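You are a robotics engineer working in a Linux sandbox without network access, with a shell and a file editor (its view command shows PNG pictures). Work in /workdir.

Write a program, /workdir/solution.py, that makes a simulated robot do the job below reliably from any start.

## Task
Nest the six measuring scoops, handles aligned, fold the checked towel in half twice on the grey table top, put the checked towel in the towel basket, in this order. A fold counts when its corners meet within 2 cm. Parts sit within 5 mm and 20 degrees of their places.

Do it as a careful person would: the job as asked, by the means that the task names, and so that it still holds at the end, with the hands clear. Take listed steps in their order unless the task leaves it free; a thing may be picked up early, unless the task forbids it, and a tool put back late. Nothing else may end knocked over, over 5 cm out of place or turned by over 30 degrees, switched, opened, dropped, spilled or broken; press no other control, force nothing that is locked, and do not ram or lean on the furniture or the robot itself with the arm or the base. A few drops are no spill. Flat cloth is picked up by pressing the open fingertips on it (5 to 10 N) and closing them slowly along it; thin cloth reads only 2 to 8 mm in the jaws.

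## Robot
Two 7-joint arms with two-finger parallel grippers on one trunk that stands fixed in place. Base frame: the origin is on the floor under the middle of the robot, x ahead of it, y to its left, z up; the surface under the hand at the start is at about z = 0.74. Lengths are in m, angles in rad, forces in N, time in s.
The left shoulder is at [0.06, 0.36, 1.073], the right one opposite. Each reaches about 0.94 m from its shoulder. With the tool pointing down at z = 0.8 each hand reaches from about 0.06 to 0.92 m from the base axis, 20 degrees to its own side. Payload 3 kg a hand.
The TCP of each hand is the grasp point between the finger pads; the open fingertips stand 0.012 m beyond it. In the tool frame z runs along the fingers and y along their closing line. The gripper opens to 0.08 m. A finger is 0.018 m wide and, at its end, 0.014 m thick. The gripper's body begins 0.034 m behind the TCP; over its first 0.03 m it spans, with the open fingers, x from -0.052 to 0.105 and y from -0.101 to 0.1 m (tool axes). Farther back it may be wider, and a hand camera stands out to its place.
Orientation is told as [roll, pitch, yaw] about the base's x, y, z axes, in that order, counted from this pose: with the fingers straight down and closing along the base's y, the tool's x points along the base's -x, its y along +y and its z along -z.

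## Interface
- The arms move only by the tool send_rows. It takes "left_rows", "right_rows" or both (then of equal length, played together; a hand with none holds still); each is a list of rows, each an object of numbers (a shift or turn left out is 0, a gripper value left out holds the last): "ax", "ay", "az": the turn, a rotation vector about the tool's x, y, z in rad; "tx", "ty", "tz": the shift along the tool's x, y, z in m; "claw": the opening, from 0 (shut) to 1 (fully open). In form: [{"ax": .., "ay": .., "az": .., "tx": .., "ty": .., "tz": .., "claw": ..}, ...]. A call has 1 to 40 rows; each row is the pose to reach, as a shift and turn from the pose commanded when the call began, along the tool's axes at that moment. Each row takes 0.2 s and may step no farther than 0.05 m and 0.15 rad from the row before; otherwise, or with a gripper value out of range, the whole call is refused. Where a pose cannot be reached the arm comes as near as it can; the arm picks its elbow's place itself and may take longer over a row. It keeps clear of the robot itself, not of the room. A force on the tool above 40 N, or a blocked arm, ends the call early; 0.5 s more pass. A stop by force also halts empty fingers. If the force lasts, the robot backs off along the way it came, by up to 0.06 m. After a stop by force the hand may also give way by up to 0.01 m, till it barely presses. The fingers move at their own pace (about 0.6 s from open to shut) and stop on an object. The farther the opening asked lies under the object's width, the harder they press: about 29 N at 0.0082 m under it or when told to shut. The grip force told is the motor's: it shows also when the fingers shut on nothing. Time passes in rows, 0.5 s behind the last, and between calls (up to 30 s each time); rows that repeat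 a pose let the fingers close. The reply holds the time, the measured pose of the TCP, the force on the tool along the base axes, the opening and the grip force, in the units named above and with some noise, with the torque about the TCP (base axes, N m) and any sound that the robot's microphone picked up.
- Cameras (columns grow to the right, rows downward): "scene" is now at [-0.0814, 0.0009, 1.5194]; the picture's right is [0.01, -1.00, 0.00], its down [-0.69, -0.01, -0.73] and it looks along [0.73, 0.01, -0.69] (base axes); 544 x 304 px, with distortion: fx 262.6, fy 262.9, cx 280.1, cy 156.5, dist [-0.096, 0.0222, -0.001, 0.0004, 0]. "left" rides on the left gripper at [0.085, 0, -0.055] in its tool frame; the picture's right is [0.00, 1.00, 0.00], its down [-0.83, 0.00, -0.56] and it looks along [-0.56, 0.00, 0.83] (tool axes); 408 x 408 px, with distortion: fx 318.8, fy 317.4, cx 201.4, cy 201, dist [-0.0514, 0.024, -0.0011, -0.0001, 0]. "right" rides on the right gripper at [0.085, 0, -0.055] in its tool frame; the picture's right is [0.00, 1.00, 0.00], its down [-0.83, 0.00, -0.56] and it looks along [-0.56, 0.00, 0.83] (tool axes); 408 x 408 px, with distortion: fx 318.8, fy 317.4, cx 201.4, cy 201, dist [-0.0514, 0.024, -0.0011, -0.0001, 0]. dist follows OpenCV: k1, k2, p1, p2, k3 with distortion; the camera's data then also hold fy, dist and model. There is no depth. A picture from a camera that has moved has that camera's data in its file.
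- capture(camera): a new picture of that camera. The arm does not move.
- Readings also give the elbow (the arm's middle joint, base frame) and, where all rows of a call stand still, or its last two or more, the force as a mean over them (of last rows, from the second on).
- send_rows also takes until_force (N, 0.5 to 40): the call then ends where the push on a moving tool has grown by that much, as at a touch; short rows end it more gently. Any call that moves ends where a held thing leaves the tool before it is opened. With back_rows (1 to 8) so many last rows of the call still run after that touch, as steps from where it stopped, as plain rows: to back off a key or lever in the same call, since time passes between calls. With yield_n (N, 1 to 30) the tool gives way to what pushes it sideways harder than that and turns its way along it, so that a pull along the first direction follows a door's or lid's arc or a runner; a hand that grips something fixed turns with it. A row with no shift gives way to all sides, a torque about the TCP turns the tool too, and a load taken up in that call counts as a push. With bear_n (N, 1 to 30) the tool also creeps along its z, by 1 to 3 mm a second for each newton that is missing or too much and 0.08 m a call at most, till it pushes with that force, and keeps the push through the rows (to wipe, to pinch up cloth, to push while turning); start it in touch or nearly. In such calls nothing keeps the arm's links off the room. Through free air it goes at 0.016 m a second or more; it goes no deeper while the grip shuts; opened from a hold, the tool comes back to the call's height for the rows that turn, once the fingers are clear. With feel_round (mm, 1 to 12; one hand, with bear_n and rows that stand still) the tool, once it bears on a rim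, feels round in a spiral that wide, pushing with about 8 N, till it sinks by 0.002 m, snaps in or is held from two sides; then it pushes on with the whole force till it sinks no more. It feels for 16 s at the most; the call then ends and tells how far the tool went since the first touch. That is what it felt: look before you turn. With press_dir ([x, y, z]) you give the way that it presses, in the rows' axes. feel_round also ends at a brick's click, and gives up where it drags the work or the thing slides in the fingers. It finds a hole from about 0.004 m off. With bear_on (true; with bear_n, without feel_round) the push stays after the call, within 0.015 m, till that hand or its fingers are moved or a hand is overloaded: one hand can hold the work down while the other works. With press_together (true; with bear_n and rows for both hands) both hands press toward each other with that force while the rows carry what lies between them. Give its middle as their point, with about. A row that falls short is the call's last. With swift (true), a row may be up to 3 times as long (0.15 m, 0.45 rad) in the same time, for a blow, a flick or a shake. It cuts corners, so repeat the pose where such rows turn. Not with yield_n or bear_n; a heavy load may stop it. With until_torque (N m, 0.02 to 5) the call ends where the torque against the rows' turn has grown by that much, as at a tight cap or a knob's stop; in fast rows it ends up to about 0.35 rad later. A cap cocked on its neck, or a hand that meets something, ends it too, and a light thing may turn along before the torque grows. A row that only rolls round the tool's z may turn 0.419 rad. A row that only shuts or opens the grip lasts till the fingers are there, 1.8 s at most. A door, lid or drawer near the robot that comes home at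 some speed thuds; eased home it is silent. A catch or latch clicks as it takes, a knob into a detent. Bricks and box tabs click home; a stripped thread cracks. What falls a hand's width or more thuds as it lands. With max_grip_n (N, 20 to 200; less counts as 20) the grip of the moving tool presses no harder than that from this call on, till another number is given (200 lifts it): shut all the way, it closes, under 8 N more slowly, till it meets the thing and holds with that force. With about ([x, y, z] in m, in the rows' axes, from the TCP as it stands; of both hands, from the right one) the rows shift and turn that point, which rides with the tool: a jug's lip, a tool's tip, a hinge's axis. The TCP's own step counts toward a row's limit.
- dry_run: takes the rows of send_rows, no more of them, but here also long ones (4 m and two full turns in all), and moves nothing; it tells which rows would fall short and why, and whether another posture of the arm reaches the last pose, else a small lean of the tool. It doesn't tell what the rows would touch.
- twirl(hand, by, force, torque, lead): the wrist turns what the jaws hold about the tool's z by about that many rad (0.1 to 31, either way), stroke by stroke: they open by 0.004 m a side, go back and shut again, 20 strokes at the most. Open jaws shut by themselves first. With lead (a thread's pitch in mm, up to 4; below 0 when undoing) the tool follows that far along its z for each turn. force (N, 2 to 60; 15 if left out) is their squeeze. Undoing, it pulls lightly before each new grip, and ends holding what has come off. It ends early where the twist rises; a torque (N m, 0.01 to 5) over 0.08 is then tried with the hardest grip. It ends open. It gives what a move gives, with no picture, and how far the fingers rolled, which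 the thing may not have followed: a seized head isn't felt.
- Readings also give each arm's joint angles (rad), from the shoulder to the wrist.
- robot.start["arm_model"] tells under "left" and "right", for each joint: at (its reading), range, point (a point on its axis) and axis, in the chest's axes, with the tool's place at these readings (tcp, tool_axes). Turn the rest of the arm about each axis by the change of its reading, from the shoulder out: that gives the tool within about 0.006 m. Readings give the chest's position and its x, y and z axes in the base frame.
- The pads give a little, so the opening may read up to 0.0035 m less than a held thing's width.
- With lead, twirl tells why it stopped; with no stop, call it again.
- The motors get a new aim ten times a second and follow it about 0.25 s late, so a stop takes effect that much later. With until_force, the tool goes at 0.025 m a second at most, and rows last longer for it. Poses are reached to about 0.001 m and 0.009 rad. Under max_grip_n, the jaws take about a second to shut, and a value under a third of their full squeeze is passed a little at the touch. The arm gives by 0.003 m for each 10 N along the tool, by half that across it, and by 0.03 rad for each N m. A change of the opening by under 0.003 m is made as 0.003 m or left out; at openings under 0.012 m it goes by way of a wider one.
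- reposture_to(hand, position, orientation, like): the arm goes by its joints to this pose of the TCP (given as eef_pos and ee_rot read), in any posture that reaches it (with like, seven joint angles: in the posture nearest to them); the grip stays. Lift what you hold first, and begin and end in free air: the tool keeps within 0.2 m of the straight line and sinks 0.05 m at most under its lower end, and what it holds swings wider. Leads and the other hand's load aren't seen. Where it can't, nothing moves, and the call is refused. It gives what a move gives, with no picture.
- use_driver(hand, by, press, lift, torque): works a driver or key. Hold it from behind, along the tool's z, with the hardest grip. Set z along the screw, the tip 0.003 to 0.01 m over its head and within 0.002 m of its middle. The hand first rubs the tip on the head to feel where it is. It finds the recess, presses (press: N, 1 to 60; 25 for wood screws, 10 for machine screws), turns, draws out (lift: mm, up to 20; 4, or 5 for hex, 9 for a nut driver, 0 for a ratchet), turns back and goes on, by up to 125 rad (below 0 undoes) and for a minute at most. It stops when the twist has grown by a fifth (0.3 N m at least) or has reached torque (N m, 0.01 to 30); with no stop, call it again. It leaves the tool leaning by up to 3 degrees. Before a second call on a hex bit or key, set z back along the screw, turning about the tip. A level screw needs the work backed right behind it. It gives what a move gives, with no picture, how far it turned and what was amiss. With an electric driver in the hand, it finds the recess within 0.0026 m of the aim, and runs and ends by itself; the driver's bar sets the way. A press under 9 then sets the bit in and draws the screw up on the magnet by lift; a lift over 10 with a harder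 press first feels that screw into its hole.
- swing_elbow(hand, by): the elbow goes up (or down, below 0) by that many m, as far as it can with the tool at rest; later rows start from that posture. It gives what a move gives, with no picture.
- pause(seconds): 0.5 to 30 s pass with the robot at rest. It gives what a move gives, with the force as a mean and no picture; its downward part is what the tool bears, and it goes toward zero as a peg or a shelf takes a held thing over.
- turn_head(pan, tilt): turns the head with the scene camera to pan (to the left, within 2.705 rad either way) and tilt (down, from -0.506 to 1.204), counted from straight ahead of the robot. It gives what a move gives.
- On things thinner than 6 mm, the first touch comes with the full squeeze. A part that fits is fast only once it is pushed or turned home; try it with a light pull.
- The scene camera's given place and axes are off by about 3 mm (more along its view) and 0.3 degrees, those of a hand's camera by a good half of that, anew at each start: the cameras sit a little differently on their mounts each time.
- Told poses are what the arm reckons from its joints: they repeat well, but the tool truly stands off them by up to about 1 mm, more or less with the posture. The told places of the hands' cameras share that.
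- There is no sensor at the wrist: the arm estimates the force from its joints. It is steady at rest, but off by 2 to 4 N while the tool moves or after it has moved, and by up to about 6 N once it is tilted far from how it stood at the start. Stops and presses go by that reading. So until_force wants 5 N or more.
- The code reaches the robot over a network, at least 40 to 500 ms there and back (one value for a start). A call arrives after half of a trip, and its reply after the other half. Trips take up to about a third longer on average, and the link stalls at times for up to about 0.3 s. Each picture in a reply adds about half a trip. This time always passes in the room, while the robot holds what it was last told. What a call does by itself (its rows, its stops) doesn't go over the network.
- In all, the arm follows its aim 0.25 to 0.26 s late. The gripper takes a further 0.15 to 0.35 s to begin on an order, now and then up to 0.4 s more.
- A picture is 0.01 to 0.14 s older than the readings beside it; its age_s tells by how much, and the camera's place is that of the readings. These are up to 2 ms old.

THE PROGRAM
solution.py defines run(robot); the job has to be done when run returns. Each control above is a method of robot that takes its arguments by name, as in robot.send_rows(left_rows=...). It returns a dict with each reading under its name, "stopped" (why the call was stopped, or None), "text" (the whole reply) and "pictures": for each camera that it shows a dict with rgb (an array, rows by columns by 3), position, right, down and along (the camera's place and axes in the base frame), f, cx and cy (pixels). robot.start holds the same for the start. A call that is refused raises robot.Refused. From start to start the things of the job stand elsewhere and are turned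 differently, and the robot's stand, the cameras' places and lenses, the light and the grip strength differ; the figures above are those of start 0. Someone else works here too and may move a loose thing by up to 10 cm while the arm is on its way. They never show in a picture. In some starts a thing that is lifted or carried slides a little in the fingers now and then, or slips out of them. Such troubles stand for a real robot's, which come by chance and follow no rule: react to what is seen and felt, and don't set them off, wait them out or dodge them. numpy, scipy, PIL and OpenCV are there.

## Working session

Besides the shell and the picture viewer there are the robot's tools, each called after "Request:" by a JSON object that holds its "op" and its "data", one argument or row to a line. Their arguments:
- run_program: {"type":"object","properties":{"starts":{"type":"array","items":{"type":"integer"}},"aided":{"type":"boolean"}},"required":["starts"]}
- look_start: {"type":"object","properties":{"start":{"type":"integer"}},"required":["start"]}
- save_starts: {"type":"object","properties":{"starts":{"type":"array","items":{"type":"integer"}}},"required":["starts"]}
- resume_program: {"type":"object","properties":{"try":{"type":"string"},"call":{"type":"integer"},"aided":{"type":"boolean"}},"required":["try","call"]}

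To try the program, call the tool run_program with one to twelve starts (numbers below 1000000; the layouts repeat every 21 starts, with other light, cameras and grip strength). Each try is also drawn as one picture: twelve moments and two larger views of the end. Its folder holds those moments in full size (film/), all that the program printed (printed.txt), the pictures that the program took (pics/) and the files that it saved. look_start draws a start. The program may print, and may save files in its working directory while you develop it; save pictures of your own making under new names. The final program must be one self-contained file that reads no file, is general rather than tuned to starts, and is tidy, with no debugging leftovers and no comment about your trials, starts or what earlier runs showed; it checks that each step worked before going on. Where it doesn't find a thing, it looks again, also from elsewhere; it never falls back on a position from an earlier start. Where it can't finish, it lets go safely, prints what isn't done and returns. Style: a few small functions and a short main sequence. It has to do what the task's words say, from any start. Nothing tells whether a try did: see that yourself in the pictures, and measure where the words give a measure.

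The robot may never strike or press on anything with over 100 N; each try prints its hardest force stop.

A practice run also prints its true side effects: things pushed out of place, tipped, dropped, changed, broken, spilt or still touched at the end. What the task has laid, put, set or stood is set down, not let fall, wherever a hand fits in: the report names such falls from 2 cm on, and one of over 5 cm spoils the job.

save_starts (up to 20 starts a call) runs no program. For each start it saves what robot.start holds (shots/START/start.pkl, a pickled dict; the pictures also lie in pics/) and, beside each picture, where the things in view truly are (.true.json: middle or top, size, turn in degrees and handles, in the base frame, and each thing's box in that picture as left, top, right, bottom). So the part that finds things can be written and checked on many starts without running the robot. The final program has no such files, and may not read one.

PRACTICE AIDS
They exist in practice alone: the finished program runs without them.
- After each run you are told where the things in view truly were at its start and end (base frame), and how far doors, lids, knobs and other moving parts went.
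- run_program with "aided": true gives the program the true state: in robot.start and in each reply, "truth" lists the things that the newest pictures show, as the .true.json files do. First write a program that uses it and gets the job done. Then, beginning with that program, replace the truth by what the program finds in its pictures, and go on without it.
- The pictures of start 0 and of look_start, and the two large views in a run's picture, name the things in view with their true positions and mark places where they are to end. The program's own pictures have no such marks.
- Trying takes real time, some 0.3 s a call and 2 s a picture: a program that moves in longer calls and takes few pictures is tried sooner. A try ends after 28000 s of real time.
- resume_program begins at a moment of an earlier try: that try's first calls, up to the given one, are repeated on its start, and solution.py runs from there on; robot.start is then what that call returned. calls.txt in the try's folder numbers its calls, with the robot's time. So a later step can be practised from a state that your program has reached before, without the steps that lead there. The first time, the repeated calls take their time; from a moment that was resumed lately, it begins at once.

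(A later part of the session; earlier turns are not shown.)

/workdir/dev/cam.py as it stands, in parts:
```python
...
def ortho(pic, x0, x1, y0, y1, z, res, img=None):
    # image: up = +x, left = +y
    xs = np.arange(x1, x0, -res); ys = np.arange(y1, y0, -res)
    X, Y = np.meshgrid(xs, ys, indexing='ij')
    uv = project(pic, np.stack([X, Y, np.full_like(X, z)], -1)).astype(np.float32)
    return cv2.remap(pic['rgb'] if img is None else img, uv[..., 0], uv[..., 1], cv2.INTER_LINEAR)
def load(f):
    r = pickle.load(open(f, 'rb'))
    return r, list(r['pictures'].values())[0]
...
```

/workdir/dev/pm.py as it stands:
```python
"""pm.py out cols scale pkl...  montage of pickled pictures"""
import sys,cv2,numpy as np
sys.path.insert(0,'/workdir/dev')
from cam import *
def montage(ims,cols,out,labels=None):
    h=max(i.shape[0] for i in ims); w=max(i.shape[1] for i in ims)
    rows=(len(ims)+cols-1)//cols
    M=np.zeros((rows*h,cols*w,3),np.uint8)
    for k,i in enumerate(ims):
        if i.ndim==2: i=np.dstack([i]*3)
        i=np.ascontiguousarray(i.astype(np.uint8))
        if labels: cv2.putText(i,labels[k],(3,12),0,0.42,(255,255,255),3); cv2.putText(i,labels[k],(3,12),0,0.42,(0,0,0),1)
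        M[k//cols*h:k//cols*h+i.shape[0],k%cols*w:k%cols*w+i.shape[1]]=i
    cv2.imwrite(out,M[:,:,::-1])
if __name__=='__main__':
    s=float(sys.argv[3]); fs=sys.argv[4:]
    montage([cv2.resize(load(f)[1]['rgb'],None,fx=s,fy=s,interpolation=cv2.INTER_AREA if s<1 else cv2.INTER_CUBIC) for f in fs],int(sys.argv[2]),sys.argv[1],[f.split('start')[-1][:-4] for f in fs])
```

Request:
{"op": "run_program", "data": {
  "starts": [40,41,42,43],
  "aided": true
}}

```text
start 40: the program ran to its end; ended at 355 s after 168 calls; force stops 0; side effects: none; picture: runs/026_start40/film.png
truly, at the start (base frame, m): orange measuring scoop middle [0.735, 0.281, 0.769], turned 90.0 degrees; yellow measuring scoop middle [0.835, 0.276, 0.769], turned 90.0 degrees; purple measuring scoop middle [0.785, 0.358, 0.769], turned -90.0 degrees; red measuring scoop middle [0.677, 0.362, 0.769], turned -90.0 degrees; blue measuring scoop middle [0.589, 0.373, 0.768], turned -90.0 degrees; checked towel middle [0.765, -0.077, 0.741], its own corners [[0.599, 0.139, 0.741], [0.609, -0.284, 0.741], [0.925, -0.287, 0.741], [0.915, 0.136, 0.742]], 100% lying open; grey table top top [0.78, -0.06, 0.74], turned -90.0 degrees; towel basket top [0.723, -0.44, 0.744], turned -90.0 degrees; door lever middle [0.389, 0.622, 1.021], turned to -0.0 degrees (shut 0.0, open 40.0); teal measuring scoop middle [0.625, 0.285, 0.769], turned 90.0 degrees; draining tray middle [0.723, 0.315, 0.747], turned -90.0 degrees
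truly, at the end (base frame, m): orange measuring scoop middle [0.63, 0.286, 0.773], turned 85.0 degrees; yellow measuring scoop middle [0.627, 0.288, 0.777], turned 86.0 degrees; purple measuring scoop middle [0.63, 0.29, 0.781], turned 83.0 degrees; red measuring scoop middle [0.631, 0.293, 0.784], turned 82.0 degrees; blue measuring scoop middle [0.631, 0.292, 0.788], turned 82.0 degrees; checked towel middle [0.716, -0.43, 0.748], its own corners [[0.61, -0.355, 0.746], [0.623, -0.355, 0.749], [0.614, -0.359, 0.75], [0.626, -0.364, 0.745]], 27% lying open; grey table top top [0.78, -0.06, 0.74], turned -90.0 degrees; towel basket top [0.723, -0.44, 0.744], turned -90.0 degrees; teal measuring scoop middle [0.625, 0.285, 0.769], turned 90.0 degrees; door lever middle [0.389, 0.622, 1.021], turned to -0.0 degrees (shut 0.0, open 40.0); draining tray middle [0.723, 0.315, 0.747], turned -90.0 degrees; towel basket middle [0.723, -0.44, 0.76], turned -90.0 degrees
truly, parts that move: door lever turns from 0 (shut) to 40 (open) degrees: -0 at the start, -0 to -0 on the way, -0 at the end

start 41: the program ran to its end; ended at 112 s after 59 calls; force stops 0; side effects: none; picture: runs/026_start41/film.png
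truly, at the start (base frame, m): orange measuring scoop middle [0.735, 0.381, 0.769], turned 90.0 degrees; yellow measuring scoop middle [0.835, 0.377, 0.769], turned 90.0 degrees; purple measuring scoop middle [0.785, 0.458, 0.769], turned -90.0 degrees; red measuring scoop middle [0.677, 0.462, 0.769], turned -90.0 degrees; blue measuring scoop middle [0.589, 0.473, 0.768], turned -90.0 degrees; checked towel middle [0.748, 0.018, 0.741], its own corners [[0.574, 0.228, 0.741], [0.6, -0.195, 0.741], [0.916, -0.186, 0.741], [0.89, 0.237, 0.742]], 100% lying open; grey table top top [0.78, 0.04, 0.74], turned -90.0 degrees; towel basket top [0.723, -0.34, 0.744], turned -90.0 degrees; teal measuring scoop middle [0.625, 0.386, 0.769], turned 90.0 degrees; door lever middle [0.389, 0.722, 1.021], turned to -0.0 degrees (shut 0.0, open 40.0); draining tray middle [0.723, 0.415, 0.747], turned -90.0 degrees
truly, at the end (base frame, m): orange measuring scoop middle [0.624, 0.388, 0.773], turned 91.0 degrees; yellow measuring scoop middle [0.625, 0.391, 0.777], turned 89.0 degrees; purple measuring scoop middle [0.839, 0.455, 0.765], turned 17.0 degrees; red measuring scoop middle [0.677, 0.462, 0.769], turned -90.0 degrees; blue measuring scoop middle [0.589, 0.473, 0.768], turned -90.0 degrees; checked towel middle [0.748, 0.018, 0.741], its own corners [[0.574, 0.228, 0.741], [0.6, -0.195, 0.741], [0.916, -0.186, 0.741], [0.89, 0.237, 0.742]], 100% lying open; grey table top top [0.78, 0.04, 0.74], turned -90.0 degrees; towel basket top [0.723, -0.34, 0.744], turned -90.0 degrees; draining tray middle [0.723, 0.415, 0.747], turned -90.0 degrees; teal measuring scoop middle [0.623, 0.387, 0.769], turned 94.0 degrees
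truly, parts that move: door lever turns from 0 (shut) to 40 (open) degrees: -0 at the start, -0 to -0 on the way, -0 at the end
setback: stopped in row 11 (left hand): the held thing left the tool; the commanded pose is now the measured one
setback: the left hand cannot reach its place
setback: the left hand cannot reach its place
setback: the left hand cannot reach its place
not done: the left hand cannot reach its place

start 42: the program ran to its end; ended at 310 s after 144 calls; force stops 0; side effects: none; picture: runs/026_start42/film.png
truly, at the start (base frame, m): orange measuring scoop middle [0.735, 0.281, 0.769], turned 90.0 degrees; yellow measuring scoop middle [0.835, 0.277, 0.769], turned 90.0 degrees; purple measuring scoop middle [0.785, 0.358, 0.769], turned -90.0 degrees; red measuring scoop middle [0.677, 0.362, 0.769], turned -90.0 degrees; blue measuring scoop middle [0.589, 0.373, 0.768], turned -90.0 degrees; checked towel middle [0.725, -0.074, 0.741], its own corners [[0.55, 0.135, 0.741], [0.577, -0.287, 0.741], [0.893, -0.277, 0.741], [0.866, 0.146, 0.742]], 100% lying open; grey table top top [0.78, -0.06, 0.74], turned -90.0 degrees; towel basket top [0.723, -0.44, 0.744], turned -90.0 degrees; teal measuring scoop middle [0.625, 0.286, 0.769], turned 90.0 degrees; draining tray middle [0.723, 0.315, 0.747], turned -90.0 degrees; door lever middle [0.389, 0.622, 1.021], turned to -0.0 degrees (shut 0.0, open 40.0)
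truly, at the end (base frame, m): orange measuring scoop middle [0.624, 0.288, 0.773], turned 91.0 degrees; yellow measuring scoop middle [0.62, 0.289, 0.777], turned 96.0 degrees; purple measuring scoop middle [0.618, 0.29, 0.781], turned 94.0 degrees; red measuring scoop middle [0.62, 0.292, 0.784], turned 92.0 degrees; blue measuring scoop middle [0.623, 0.292, 0.788], turned 91.0 degrees; checked towel middle [0.614, -0.004, 0.746], its own corners [[0.74, -0.085, 0.742], [0.599, 0.058, 0.75], [0.7, -0.082, 0.745], [0.732, -0.076, 0.741]], 27% lying open; grey table top top [0.78, -0.06, 0.74], turned -90.0 degrees; towel basket top [0.723, -0.44, 0.744], turned -90.0 degrees; teal measuring scoop middle [0.625, 0.285, 0.769], turned 90.0 degrees; draining tray middle [0.723, 0.315, 0.747], turned -90.0 degrees
truly, parts that move: door lever turns from 0 (shut) to 40 (open) degrees: -0 at the start, -0 to -0 on the way, -0 at the end
setback: the towel's corner is not where it was
setback: the right hand cannot reach its place
not done: the right hand cannot reach its place

start 43: the program ran to its end; ended at 382 s after 168 calls; force stops 0; side effects: none; picture: runs/026_start43/film.png
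truly, at the start (base frame, m): orange measuring scoop middle [0.735, 0.231, 0.769], turned 90.0 degrees; yellow measuring scoop middle [0.835, 0.226, 0.769], turned 90.0 degrees; purple measuring scoop middle [0.785, 0.308, 0.769], turned -90.0 degrees; red measuring scoop middle [0.677, 0.312, 0.769], turned -90.0 degrees; blue measuring scoop middle [0.589, 0.323, 0.768], turned -90.0 degrees; checked towel middle [0.723, -0.104, 0.741], its own corners [[0.556, 0.112, 0.741], [0.567, -0.311, 0.741], [0.883, -0.314, 0.741], [0.872, 0.11, 0.742]], 100% lying open; grey table top top [0.78, -0.11, 0.74], turned -90.0 degrees; towel basket top [0.723, -0.49, 0.744], turned -90.0 degrees; door lever middle [0.389, 0.572, 1.021], turned to -0.0 degrees (shut 0.0, open 40.0); teal measuring scoop middle [0.625, 0.235, 0.769], turned 90.0 degrees; draining tray middle [0.723, 0.265, 0.747], turned -90.0 degrees; towel basket middle [0.723, -0.49, 0.76], turned -90.0 degrees
truly, at the end (base frame, m): orange measuring scoop middle [0.622, 0.237, 0.773], turned 94.0 degrees; yellow measuring scoop middle [0.621, 0.24, 0.777], turned 94.0 degrees; purple measuring scoop middle [0.623, 0.244, 0.781], turned 91.0 degrees; red measuring scoop middle [0.626, 0.245, 0.784], turned 89.0 degrees; blue measuring scoop middle [0.627, 0.245, 0.788], turned 86.0 degrees; checked towel middle [0.725, -0.494, 0.754], its own corners [[0.619, -0.402, 0.745], [0.618, -0.408, 0.747], [0.617, -0.411, 0.749], [0.734, -0.467, 0.745]], 26% lying open; grey table top top [0.78, -0.11, 0.74], turned -90.0 degrees; towel basket top [0.723, -0.49, 0.744], turned -90.0 degrees; teal measuring scoop middle [0.627, 0.235, 0.769], turned 88.0 degrees; door lever middle [0.389, 0.572, 1.021],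 turned to -0.0 degrees (shut 0.0, open 40.0); draining tray middle [0.723, 0.265, 0.747], turned -90.0 degrees; towel basket middle [0.723, -0.49, 0.76], turned -90.0 degrees
truly, parts that move: door lever turns from 0 (shut) to 40 (open) degrees: -0 at the start, -0 to -0 on the way, -0 at the end; door turns from 0 (shut) to 100 (open) degrees: 0 at the start, 0 to 0 on the way, 0 at the end
```

```bash
cd /workdir; cut -c1-170 runs/026_start40/log.txt
```

```text
edge 0.5124000000000001
    fit 3 find_scoop teal [114, 259, 52] 90 q0.79 err [1, -3, -2] -0 tilt 0
    fit 4 find_scoop orange [224, 253, 54] 90 q0.67 err [1, -4, 0] -0 tilt 0
    fit 5 pick_scoop orange [224, 254, 52] 90 q0.73 err [1, -3, -2] 0 tilt 0
    fit 6 lower_into orange [114, 259, 111] 90 q0.72 err [1, -3, -3] -0 tilt 0
  STOP 17 nest_scoops>add>add_scoop>lower_into stopped in row 11 (left hand): the force on the tool changed by as much as was asked; the 
    fit 7 find_scoop orange [114, 259, 57] 88 q0.76 err [0, -3, -1] -1 tilt 0
    fit 7 find_nest teal [113, 260, 52] 91 q0.63 err [1, -3, -2] -0 tilt 0
    fit 8 find_scoop yellow [323, 247, 55] 90 q0.69 err [1, -3, 1] 0 tilt 0
    fit 9 pick_scoop yellow [324, 248, 52] 90 q0.77 err [1, -3, -2] 0 tilt 0
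    fit 10 lower_into yellow [114, 260, 115] 88 q0.76 err [1, -3, -3] 0 tilt 0
    fit 11 find_scoop yellow [114, 259, 61] 86 q0.81 err [2, -3, -1] 1 tilt 0
    fit 11 find_nest teal [114, 259, 52] 89 q0.54 err [1, -3, -2] -1 tilt 0
    fit 11 find_nest orange [115, 259, 59] 84 q0.63 err [0, -3, 1] -1 tilt 0
    fit 12 find_scoop purple [271, 386, 49] -90 q0.74 err [-2, 1, -4] -0 tilt 0
    fit 13 pick_scoop purple [271, 384, 49] -90 q0.72 err [-2, -1, -4] -0 tilt 0
    fit 14 lower_into purple [115, 259, 117] 85 q0.66 err [1, -2, -4] 0 tilt 1
    fit 15 find_scoop purple [115, 259, 62] 83 q0.78 err [0, -3, -3] -1 tilt 0
    fit 15 find_nest teal [113, 259, 51] 79 q0.44 err [1, -4, -3] -11 tilt 0
    fit 15 find_nest orange [115, 259, 58] 85 q0.56 err [-1, -4, 0] -0 tilt 0
    fit 15 find_nest yellow [114, 259, 62] 87 q0.66 err [1, -3, 0] 1 tilt 0
    fit 16 find_scoop red [162, 391, 55] -90 q0.75 err [-2, 1, 2] -0 tilt 0
    fit 17 pick_scoop red [163, 392, 52] -90 q0.67 err [-2, 1, -1] 0 tilt 0
    fit 18 lower_into red [115, 257, 122] 82 q0.63 err [1, -3, -2] 0 tilt 0
    fit 19 find_scoop red [115, 260, 74] 82 q0.72 err [1, -5, 5] -0 tilt 0
    fit 19 find_nest teal [113, 259, 52] 81 q0.44 err [1, -4, -2] -9 tilt 0
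    fit 19 find_nest orange [115, 259, 59] 86 q0.56 err [-1, -3, 1] 1 tilt 0
    fit 19 find_nest yellow [114, 259, 61] 87 q0.66 err [1, -3, -1] 1 tilt 0
    fit 19 find_nest purple [115, 259, 62] 86 q0.53 err [0, -4, -3] 3 tilt 0
    fit 20 find_scoop blue [74, 404, 53] -90 q0.79 err [-3, 1, 0] 0 tilt 0
    fit 21 pick_scoop blue [75, 404, 51] -90 q0.66 err [-2, 1, -2] 0 tilt 0
    fit 22 lower_into blue [115, 259, 125] 81 q0.61 err [1, -3, -3] 0 tilt 1
    fit 23 find_scoop blue [115, 259, 74] 82 q0.81 err [0, -3, 1] -0 tilt 0
    fit 23 find_nest teal [114, 259, 52] 86 q0.44 err [1, -4, -2] -4 tilt 0
    fit 23 find_nest orange [115, 258, 59] 85 q0.54 err [-1, -4, 1] 0 tilt 0
    fit 23 find_nest yellow [114, 259, 62] 87 q0.65 err [1, -4, 0] 1 tilt 0
    fit 23 find_nest purple [115, 259, 62] 87 q0.54 err [0, -5, -3] 4 tilt 0
    fit 23 find_nest red [115, 259, 74] 82 q0.54 err [1, -6, 5] -0 tilt 0
DONE nest_scoops call 77 t=130  w 0.0322 0.0799
  flat 24 t=134 towel_in [[88, 139], [99, -284], [413, -288], [407, 135]] [319, 422, 314, 423] true [[87, 139, 1], [97, -284, 1], [413, -287, 1], [403, 136, 2]] top 0.743
  flat 25 t=138 basket_in [[73, -316], [73, -562], [348, -563], [349, -317]] [276, 246, 275, 246] 
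DONE towel_lane call 82 t=138 -0.04889999999999961 w 0.0322 0.0799
  flat 26 t=142 towel_in [[87, 138], [97, -284], [413, -288], [407, 134]] [320, 422, 316, 422] true [[87, 139, 1], [97, -284, 1], [413, -287, 1], [403, 136, 2]] top 0.743
  flat 27 t=168 towel_in [[-12, 161], [-12, -260], [304, -271], [306, 151]] [318, 421, 316, 422] true [[-12, 162, -4], [-12, -261, 0], [304, -270, 1], [302, 153, 2]] top 
  corner 28 left [-12, 155] expected [-12, 161] [[-12, 162, -4], [-12, -261, 0], [304, -270, 1], [302, 153, 2]]
  corner 29 right [-13, -260] expected [-12, -260] [[-12, 162, -4], [-12, -261, 0], [304, -270, 1], [302, 153, 2]]
  widths [0.0019, 0.0019]
DONE grip_flap call 98 t=186  w 0.0019 0.0019
  widths [0.0019, 0.0019]
  widths [0.0019, 0.0019]
  corner 30 left [192, 146] expected [197, 148] [[138, 159, 88], [138, -263, 86], [194, -271, 1], [190, 152, 2]]
  corner 31 right [192, -270] expected [197, -274] [[138, 159, 88], [138, -264, 85], [194, -271, 1], [190, 152, 2]]
DONE fold_first call 108 t=205  w 0.0159 0.0159
  flat 32 t=214 towel_in [[41, -275], [195, -269], [190, 161], [35, 146]] [421, 154, 430, 156] true [[190, 161, 2], [198, -251, 2], [192, -268, 1], [184, 151, 1]] top 0.7
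  flat 33 t=230 towel_in [[23, 74], [27, -81], [423, -67], [422, 82]] [399, 155, 396, 150] true [[460, -68, 3], [47, -84, 2], [29, -78, 1], [448, -63, 1]] top 0.757
  flat 34 t=241 towel_in [[-16, 79], [-14, -77], [416, -82], [406, 73]] [422, 156, 430, 156] true [[418, -83, 3], [5, -81, 2], [-12, -75, 0], [407, -77, 1]] top 0.757
  corner 35 right [-14, -81] expected [-14, -77] [[418, -83, 3], [5, -81, 2], [-12, -75, 0], [407, -77, 1]]
  widths [0.003, 0.0026]
DONE grip_flap call 128 t=256  w 0.003 0.0026
  widths [0.0026, 0.0022]
  widths [0.0026, 0.0022]
  corner 36 right [216, -89] expected [197, -86] [[217, -90, 3], [143, -86, 69], [143, -79, 85], [207, -84, 1]]
DONE fold_second call 137 t=280  w 0.0155 0.0163
  flat 37 t=284 towel_in [[8, -97], [222, -86], [225, 75], [9, 70]] [167, 214, 161, 216] true [[223, -88, 2], [209, -87, 5], [221, -82, 4], [213, -83, 1]] top 0.769
  flat 38 t=301 towel_in [[169, 32], [7, -108], [105, -236], [270, -102]] [167, 214, 160, 213] true [[6, -110, 2], [18, -102, 5], [12, -113, 4], [18, -108, 1]] top 0.767
  flat 39 t=312 towel_in [[132, 25], [-32, -112], [64, -241], [231, -110]] [168, 213, 160, 212] true [[-32, -115, -4], [-20, -106, 4], [-26, -117, 3], [-20, -113, -2]] to
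  flat 40 t=315 basket_in [[73, -316], [72, -562], [348, -563], [349, -317]] [276, 246, 276, 246] 
  widths [0.007]
DONE grip_flap call 159 t=328  w 0.0155 0.007
  widths [0.0041]
  widths [0.0041]
  flat 42 t=355 towel_in [[99, -352], [94, -509], [312, -512], [315, -346]] [216, 157, 218, 166] true [[98, -355, 6], [111, -355, 9], [102, -359, 10], [114, -364, 5]] top
DONE lay_in_basket call 168 t=355  w 0.0155 0.0799
```

```bash
cd /workdir && tail -22 runs/026_start41/log.txt | cut -c1-260; for s in 42 43; do echo == $s; grep -v "fit\|DONE" runs/026_start$s/log.txt | cut -c1-200 | tail -24; done
```

```text
    fit 12 find_scoop purple [268, 485, 48] -90 q0.71 err [-2, 0, -5] 0 tilt 0
    fit 13 pick_scoop purple [268, 484, 49] -90 q0.71 err [-2, -1, -4] 0 tilt 0
  STOP 42 nest_scoops>add>add_scoop>lower_into stopped in row 11 (left hand): the held thing left the tool; the commanded pose is now the
PRINT setback: stopped in row 11 (left hand): the held thing left the tool; the commanded pose is now the measured one
    fit 14 find_scoop yellow [113, 366, 60] 89 q0.82 err [2, 0, -2] 0 tilt 0
    fit 14 find_nest teal [112, 365, 50] 101 q0.53 err [2, 1, -4] 7 tilt 0
    fit 14 find_nest orange [112, 365, 56] 91 q0.69 err [2, 1, -2] -0 tilt 0
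    fit 15 find_scoop purple [297, 449, 49] 45 q0.19 err [-2, 2, -17] 28 tilt 88
  NOTE 47 nest_scoops>add>add_scoop>find_scoop left hand out of reach, approached as far as the arm can: row 13 (row 13: the arm is stretched; short by 0.007 m and 0.122 rad)
PRINT setback: the left hand cannot reach its place
    fit 16 find_scoop yellow [113, 366, 60] 89 q0.82 err [2, 0, -2] 0 tilt 0
    fit 16 find_nest teal [112, 365, 50] 99 q0.53 err [2, 1, -4] 5 tilt 0
    fit 16 find_nest orange [112, 365, 56] 91 q0.68 err [2, 1, -2] -0 tilt 0
    fit 18 find_scoop purple [301, 450, 32] 42 q0.24 err [2, 3, -34] 25 tilt 88
  NOTE 54 nest_scoops>add>add_scoop>find_scoop left hand out of reach, approached as far as the arm can: row 24 (row 24: the arm is stretched; short by 0.003 m and 0.07 rad)
PRINT setback: the left hand cannot reach its place
    fit 19 find_scoop yellow [113, 366, 60] 89 q0.82 err [2, 0, -2] 0 tilt 0
    fit 19 find_nest teal [112, 365, 50] 100 q0.53 err [2, 1, -4] 6 tilt 0
    fit 19 find_nest orange [112, 365, 56] 91 q0.67 err [2, 1, -2] -0 tilt 0
  NOTE 59 nest_scoops>add>add_scoop>find_scoop left hand out of reach, approached as far as the arm can: row 9 (row 9: the arm is stretched; short by 0.005 m and 0.017 rad)
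PRINT setback: the left hand cannot reach its place
PRINT not done: the left hand cannot reach its place
== 42
  flat 24 t=142 towel_in [[38, 134], [64, -287], [380, -278], [357, 142]] [319, 421, 316, 421] true [[38, 135, 1], [64, -287, 1], [381, -277, 1], [354, 146, 2]] top 0.743
  flat 25 t=146 basket_in [[72, -316], [71, -561], [345, -562], [347, -317]] [275, 245, 274, 245] 
  flat 26 t=150 towel_in [[38, 134], [65, -286], [380, -277], [357, 144]] [318, 421, 315, 422] true [[38, 135, 1], [64, -287, 1], [381, -277, 1], [354, 146, 2]] top 0.743
  flat 27 t=176 towel_in [[-13, 160], [-3, -260], [313, -262], [304, 159]] [317, 420, 316, 421] true [[-13, 162, -6], [-3, -260, 1], [314, -262, 1], [300, 161, 2]] top 0.742
  flat 28 t=200 towel_in [[-12, 161], [-12, -259], [303, -269], [304, 152]] [316, 420, 315, 421] true [[-13, 162, -5], [-12, -260, 0], [304, -269, 1], [302, 155, 2]] top 0.742
  corner 29 left [-14, 159] expected [-12, 161] [[-13, 162, -5], [-12, -260, 0], [304, -269, 1], [302, 155, 2]]
  corner 30 right [-14, -261] expected [-12, -259] [[-13, 162, -5], [-12, -260, 0], [304, -269, 1], [302, 155, 2]]
  widths [0.0022, 0.0022]
  widths [0.0018, 0.0018]
  widths [0.0018, 0.0018]
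  corner 31 left [192, 149] expected [197, 150] [[139, 162, 88], [138, -262, 88], [194, -270, 1], [192, 153, 2]]
  corner 32 right [190, -272] expected [197, -271] [[139, 162, 87], [138, -262, 87], [194, -270, 1], [192, 153, 2]]
  flat 33 t=247 towel_in [[38, -268], [190, -269], [202, 159], [54, 150]] [419, 152, 428, 148] true [[205, 158, 4], [196, -249, 2], [188, -268, 1], [196, 149, 2]] top 0.757
  flat 34 t=262 towel_in [[21, 73], [24, -80], [425, -61], [426, 82]] [405, 152, 401, 143] true [[458, -67, 2], [46, -84, 2], [27, -78, 1], [448, -59, 1]] top 0.757
  flat 35 t=275 towel_in [[-11, 78], [-13, -77], [417, -86], [407, 64]] [418, 155, 431, 151] true [[419, -88, 2], [9, -82, 2], [-10, -75, 1], [411, -79, 1]] top 0.757
  corner 36 right [-10, -80] expected [-13, -77] [[419, -88, 2], [9, -82, 2], [-10, -75, 1], [411, -79, 1]]
  widths [0.0025, 0.0018]
  widths [0.0025, 0.0018]
  widths [0.0025, 0.0018]
PRINT setback: the towel's corner is not where it was
  flat 38 t=309 towel_in [[-2, -90], [226, -82], [211, 69], [4, 71]] [161, 228, 152, 207] true [[228, -85, 2], [87, 58, 10], [188, -82, 5], [220, -76, 1]] top 0.78
  NOTE 144 fold_second>bring_to_edge>slide right hand out of reach, approached as far as the arm can: row 1 (row 1: the arm would meet the other arm; short by 0.021 m and 0.035 rad)
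PRINT setback: the right hand cannot reach its place
PRINT not done: the right hand cannot reach its place
== 43
  flat 27 t=183 towel_in [[-14, 113], [-11, -309], [301, -320], [306, 101]] [320, 422, 312, 421] true [[-12, 112, -2], [-15, -311, -2], [300, -323, 1], [304, 101, 2]] top 0.742
  corner 28 left [-16, 109] expected [-14, 113] [[-12, 112, -2], [-15, -311, -2], [300, -323, 1], [304, 101, 2]]
  corner 29 right [-17, -309] expected [-11, -309] [[-12, 112, -2], [-15, -311, -2], [300, -323, 1], [304, 101, 2]]
  widths [0.002, 0.002]
  widths [0.002, 0.002]
  widths [0.002, 0.002]
  corner 30 left [188, 97] expected [197, 99] [[141, 109, 89], [140, -310, 93], [194, -324, 1], [186, 100, 2]]
  corner 31 right [189, -322] expected [197, -322] [[141, 109, 89], [140, -310, 93], [194, -324, 1], [186, 100, 2]]
  flat 32 t=231 towel_in [[42, -327], [194, -322], [213, 97], [48, 96]] [422, 152, 419, 165] true [[216, 96, 1], [198, -315, 1], [186, -324, 1], [192, 92, 2]] top 0.758
  flat 33 t=246 towel_in [[14, 36], [27, -118], [427, -103], [424, 63]] [411, 154, 400, 165] true [[450, -106, 1], [38, -123, 1], [28, -112, 1], [444, -81, 2]] top 0.758
  flat 34 t=259 towel_in [[-23, 41], [-14, -117], [408, -118], [397, 48]] [421, 157, 422, 166] true [[411, -122, 1], [-1, -122, 1], [-11, -110, 1], [406, -97, 2]] top 0.757
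  corner 35 right [-15, -122] expected [-14, -117] [[411, -122, 1], [-1, -122, 1], [-11, -110, 1], [406, -97, 2]]
  widths [0.0028, 0.0032]
  widths [0.0028, 0.0024]
  widths [0.0028, 0.0024]
  corner 36 right [190, -146] expected [197, -123] [[192, -146, 1], [146, -113, 86], [146, -104, 91], [190, -121, 2]]
  flat 37 t=306 towel_in [[-13, -131], [202, -141], [210, 25], [-6, 36]] [168, 215, 167, 217] true [[198, -146, 1], [200, -135, 4], [200, -128, 6], [196, -119, 1]] top 0.764
  flat 38 t=324 towel_in [[177, -19], [13, -157], [118, -286], [283, -150]] [168, 214, 166, 214] true [[15, -157, 1], [21, -165, 4], [24, -169, 6], [36, -175, 1]] top 0.761
  flat 39 t=336 towel_in [[133, -27], [-33, -161], [70, -292], [236, -159]] [168, 214, 166, 213] true [[-30, -161, -4], [-25, -169, 3], [-21, -173, 5], [-10, -179, 0]] top 0.76
  flat 40 t=339 basket_in [[72, -365], [73, -609], [339, -609], [347, -364]] [275, 244, 266, 245] 
  widths [0.0036]
  widths [0.0036]
  widths [0.0036]
  flat 42 t=381 towel_in [[103, -396], [93, -562], [308, -578], [327, -426]] [225, 166, 216, 153] true [[107, -402, 5], [106, -408, 7], [105, -411, 9], [222, -467, 5]] top 0.787
```

```bash
cd /workdir && cat > dev/om.py <<'E'
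"""om.py out cols res x0 x1 dy pkl...  ortho montage with true corners (table frame x0..x1, +-dy round the towel)"""
import sys,cv2,numpy as np
sys.path.insert(0,'/workdir/dev')
from pm import *
res,x0,x1,dy=map(float,sys.argv[3:7]); ims=[]
for f in sys.argv[7:]:
    r,p=load(f); t=[t for t in r.get('truth',[]) if t['name'].startswith('checked')]
    y=t[0]['centre'][1] if t else p['position'][1]
    o=ortho(p,x0+.5125,x1+.5125,y-dy,y+dy,0.742,res).astype(np.float32); o=np.ascontiguousarray(np.clip(o*190/np.percentile(o,95),0,255).astype(np.uint8))
    for k,c in enumerate(t[0]['own_corners'] if t else []): cv2.circle(o,(int((y+dy-c[1])/res),int((x1+.5125-c[0])/res)),2,[(255,0,0),(255,255,0),(0,0,255),(255,0,255)][k],-1)
    ims.append(o)
montage(ims,int(sys.argv[2]),sys.argv[1],[f.split('start')[-1][:-4] for f in sys.argv[7:]])
E
python3 dev/om.py dev/m.png 2 0.0007 0.01 0.24 0.25 runs/026_start40/v32* runs/026_start42/v33* runs/026_start43/v32* runs/025_start7/v42*; python3 dev/pm.py dev/m2.png 4 0.8 runs/026_start41/v{13,14,15,17}* runs/026_start42/v{36,37,38}* runs/026_start43/v41*; sed -n '27,29p' runs/026_start41/arm.txt | cut -c1-150
```

```text
40 62.4 nest_scoops>add>add_scoop>pick_scoop [0.783, 0.441, 0.796] [-0.0, -0.0, -1.57] 0.0319 [-1.0, 2.0, 0.4] [0.35, 0.44, 1.19] [0.58, -0.1, 1.147] 
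41 63.7 nest_scoops>add>add_scoop>pick_scoop [0.783, 0.441, 0.796] [-0.0, 0.01, -1.57] 0.0168 [-0.1, 2.0, 1.5] [0.35, 0.44, 1.2] [0.58, -0.1, 1.147] [
42 66.4 nest_scoops>add>add_scoop>lower_into [0.745, 0.433, 0.865] [0.0, -0.01, -0.8] 0.0 [0.0, 0.7, 0.8] [0.32, 0.41, 1.27] [0.58, -0.1, 1.147] [0.0,
```

View /workdir/dev/m.png

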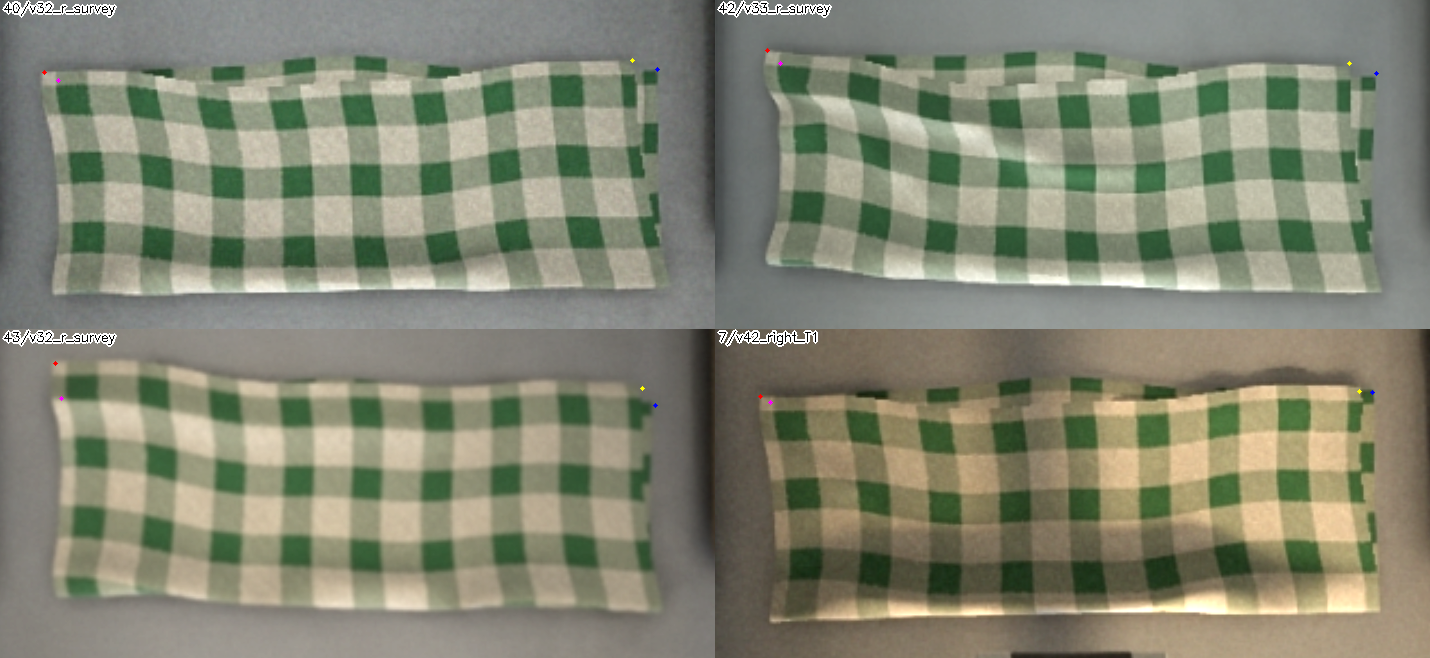

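View /workdir/dev/m2.png

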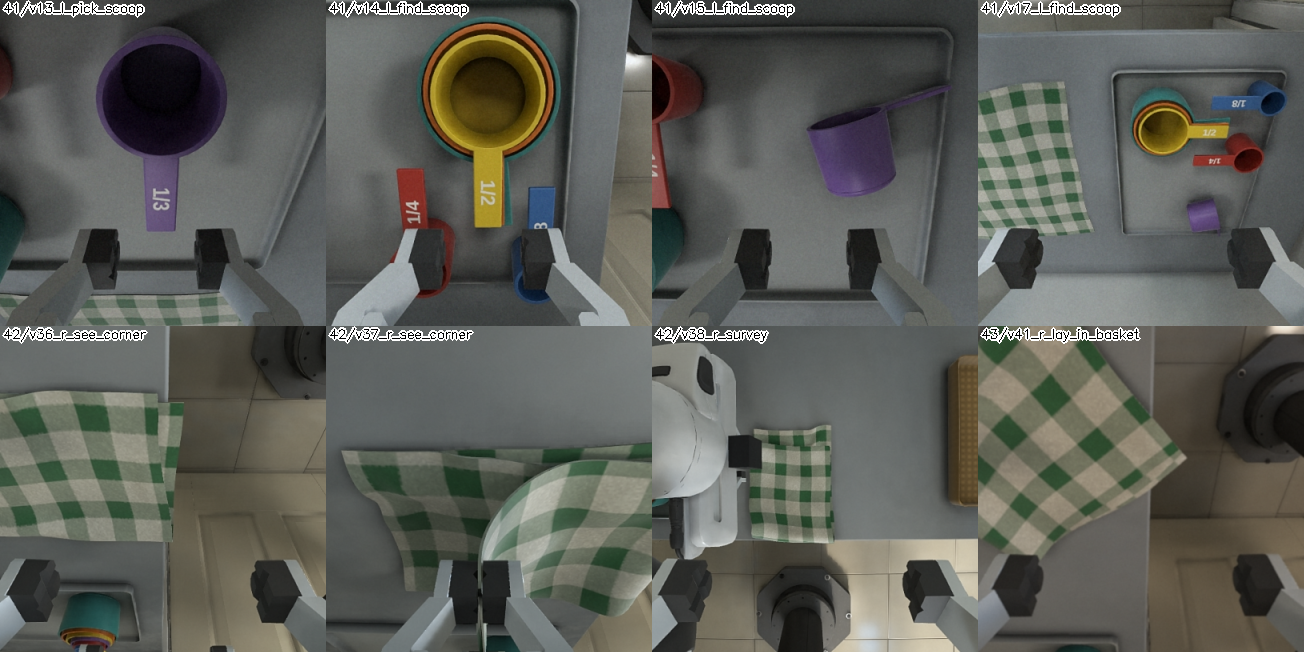

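```bash
cd /workdir; ls; wc -l src/*; cat src/a_rig.py
```

```text
__pycache__
dev
pics
runs
shots
solution.py
src
start0
  162 src/a_rig.py
  156 src/b_see.py
  358 src/c_act.py
  676 total
"""Nest the six measuring scoops, fold the checked towel twice and lay it in its basket.

Places are told in the table's frame: the origin lies on the top's front edge, x runs into the
table, y to the left and z up. A pose is [x, y, z, yaw, ahead, left]: the TCP, its turn about the
upright, and how far the fingers lean toward +x and +y. The four corners of a rectangle are listed
near left, near right, far right, far left.
"""
from collections import namedtuple

import cv2
import numpy as np
from scipy import ndimage, optimize
from scipy.spatial.transform import Rotation

HANDS = ("left", "right")
SIDE = {"left": 1, "right": -1}
TABLE_Z = 0.74
FULL_OPENING = 0.08
FINGERTIP = 0.012
CAMERA = np.array([0.085, 0.0, -0.055])
FINGERS_DOWN = np.diag([-1.0, 1.0, -1.0])
PIXEL = 0.001

Scoop = namedtuple("Scoop", "name hues radius handle_end")
SCOOPS = [
    Scoop("teal", (150, 195), 0.044, 0.089),
    Scoop("orange", (9, 33), 0.039, 0.087),
    Scoop("yellow", (36, 65), 0.0335, 0.0845),
    Scoop("purple", (250, 310), 0.0285, 0.0825),
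    Scoop("red", (-20, 9), 0.023, 0.080),
    Scoop("blue", (200, 240), 0.018, 0.078),
]
HANDLE_WIDTH = 0.0175
RIM_Z = 0.0535
NEST_STEP = 0.0037
BASKET_RIM_Z = 0.04


class Trouble(Exception):
    """A step did not go as planned."""


def expect(condition, otherwise):
    if not condition:
        raise Trouble(otherwise)


# ---------------------------------------------------------------- geometry

def heading(angle):
    return np.array([np.cos(angle), np.sin(angle)])


def azimuth(vector):
    return np.arctan2(vector[1], vector[0])


def wrapped(angle, middle=0.0):
    return (angle - middle + np.pi) % (2 * np.pi) + middle - np.pi


def turned(points, angle):
    return np.asarray(points) @ np.array([heading(angle), heading(angle + np.pi / 2)])


def distance(a, b):
    return np.linalg.norm(np.subtract(a, b), axis=-1)


def pose(xy, z, yaw, ahead=0.0, left=0.0):
    return np.array([*xy, z, yaw, ahead, left])


def shifted(tool, x=0.0, y=0.0, z=0.0):
    return tool + [x, y, z, 0, 0, 0]


def tool_axes(tool):
    rotation = Rotation.from_rotvec([tool[5], -tool[4], 0]) * Rotation.from_euler("z", tool[3])
    return rotation.as_matrix() @ FINGERS_DOWN


def placing(point, tool):
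    """The pose that brings this point of the tool, instead of the TCP, to the given place."""
    return shifted(tool, *(-tool_axes(tool) @ point))


def overhead(xy, height, yaw, lean):
    """The pose that holds the hand's camera over a place, leaning it toward straight down."""
    return placing(CAMERA, pose(xy, height, yaw, *(-lean * heading(yaw))))


# ---------------------------------------------------------------- the robot

class Rig:
    """The robot, moved and read in the table's frame."""

    def __init__(self, robot):
        self.robot, self.state = robot, robot.start
        self.origin = np.array([0.0, 0.0, TABLE_Z])
        self.grey = {}

    def pose(self, hand):
        place = self.state[hand + "_eef_pos"] - self.origin
        turn = Rotation.from_euler("xyz", self.state[hand + "_ee_rot"]).as_matrix()
        ahead, left = -turn[:2, 2] / np.sinc(np.arccos(min(turn[2, 2], 1.0)) / np.pi)
        yaw = azimuth(Rotation.from_rotvec([-left, ahead, 0]).apply(turn[:, 0]))
        return np.array([*place, wrapped(yaw, -SIDE[hand]), ahead, left])

    def width(self, hand):
        return self.state[hand + "_grip_width"]

    def row(self, hand, tool, opening):
        now = self.pose(hand)
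        back = tool_axes(now).T
        turn = Rotation.from_matrix(back @ tool_axes(tool)).as_rotvec()
        row = dict(zip(("tx", "ty", "tz", "ax", "ay", "az"), [*back @ (tool - now)[:3], *turn]))
        if opening is not None:
            row["claw"] = opening / FULL_OPENING
        return {key: float(value) for key, value in row.items()}

    def play(self, paths, openings, **options):
        """Play poses row by row. Tells whether an until_force call ended at a touch."""
        for first in range(0, len(openings), 40):
            part = slice(first, first + 40)
            rows = {hand + "_rows": [self.row(hand, *row) for row in zip(path[part], openings[part])]
                    for hand, path in paths.items()}
            self.state = self.robot.send_rows(**rows, **options)
            if self.state["stopped"]:
                expect("until_force" in options, self.state["stopped"])
                return True
            free = slice(2 if "bear_n" in options else 3)
            for hand, path in paths.items():
                expect(distance(self.pose(hand)[free], path[part][-1][free]) < 0.01,
                       f"the {hand} hand cannot reach its place")
        return False

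    def move(self, goals, step=0.04, opening=None, **options):
        """Move the hands together, in straight lines through their lists of poses."""
        stops = np.array([[self.pose(hand), *poses] for hand, poses in goals.items()])
        legs = []
        for start, end in zip(stops.swapaxes(0, 1), stops.swapaxes(0, 1)[1:]):
            rows = max(distance(start[:, :3], end[:, :3]).max() / step,
                       distance(start[:, 3:], end[:, 3:]).max() / 0.13)
            legs.extend(np.linspace(start, end, int(rows) + 2)[1:])
        paths = dict(zip(goals, np.swapaxes(legs, 0, 1)))
        return self.play(paths, [opening] * len(legs), **options)

    def stay(self, hands, openings, **options):
        self.play({hand: [self.pose(hand)] * len(openings) for hand in hands}, openings, **options)

    def rise(self, hands, by, **options):
        self.move({hand: [shifted(self.pose(hand), z=by)] for hand in hands}, 0.02, **options)

    def look(self, hand):
        view = View(self.robot.capture(camera=hand)["pictures"][hand], self.origin)
        if hand not in self.grey:
            self.grey[hand] = view.table_grey()
        view.rgb /= self.grey[hand]
        return view
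```

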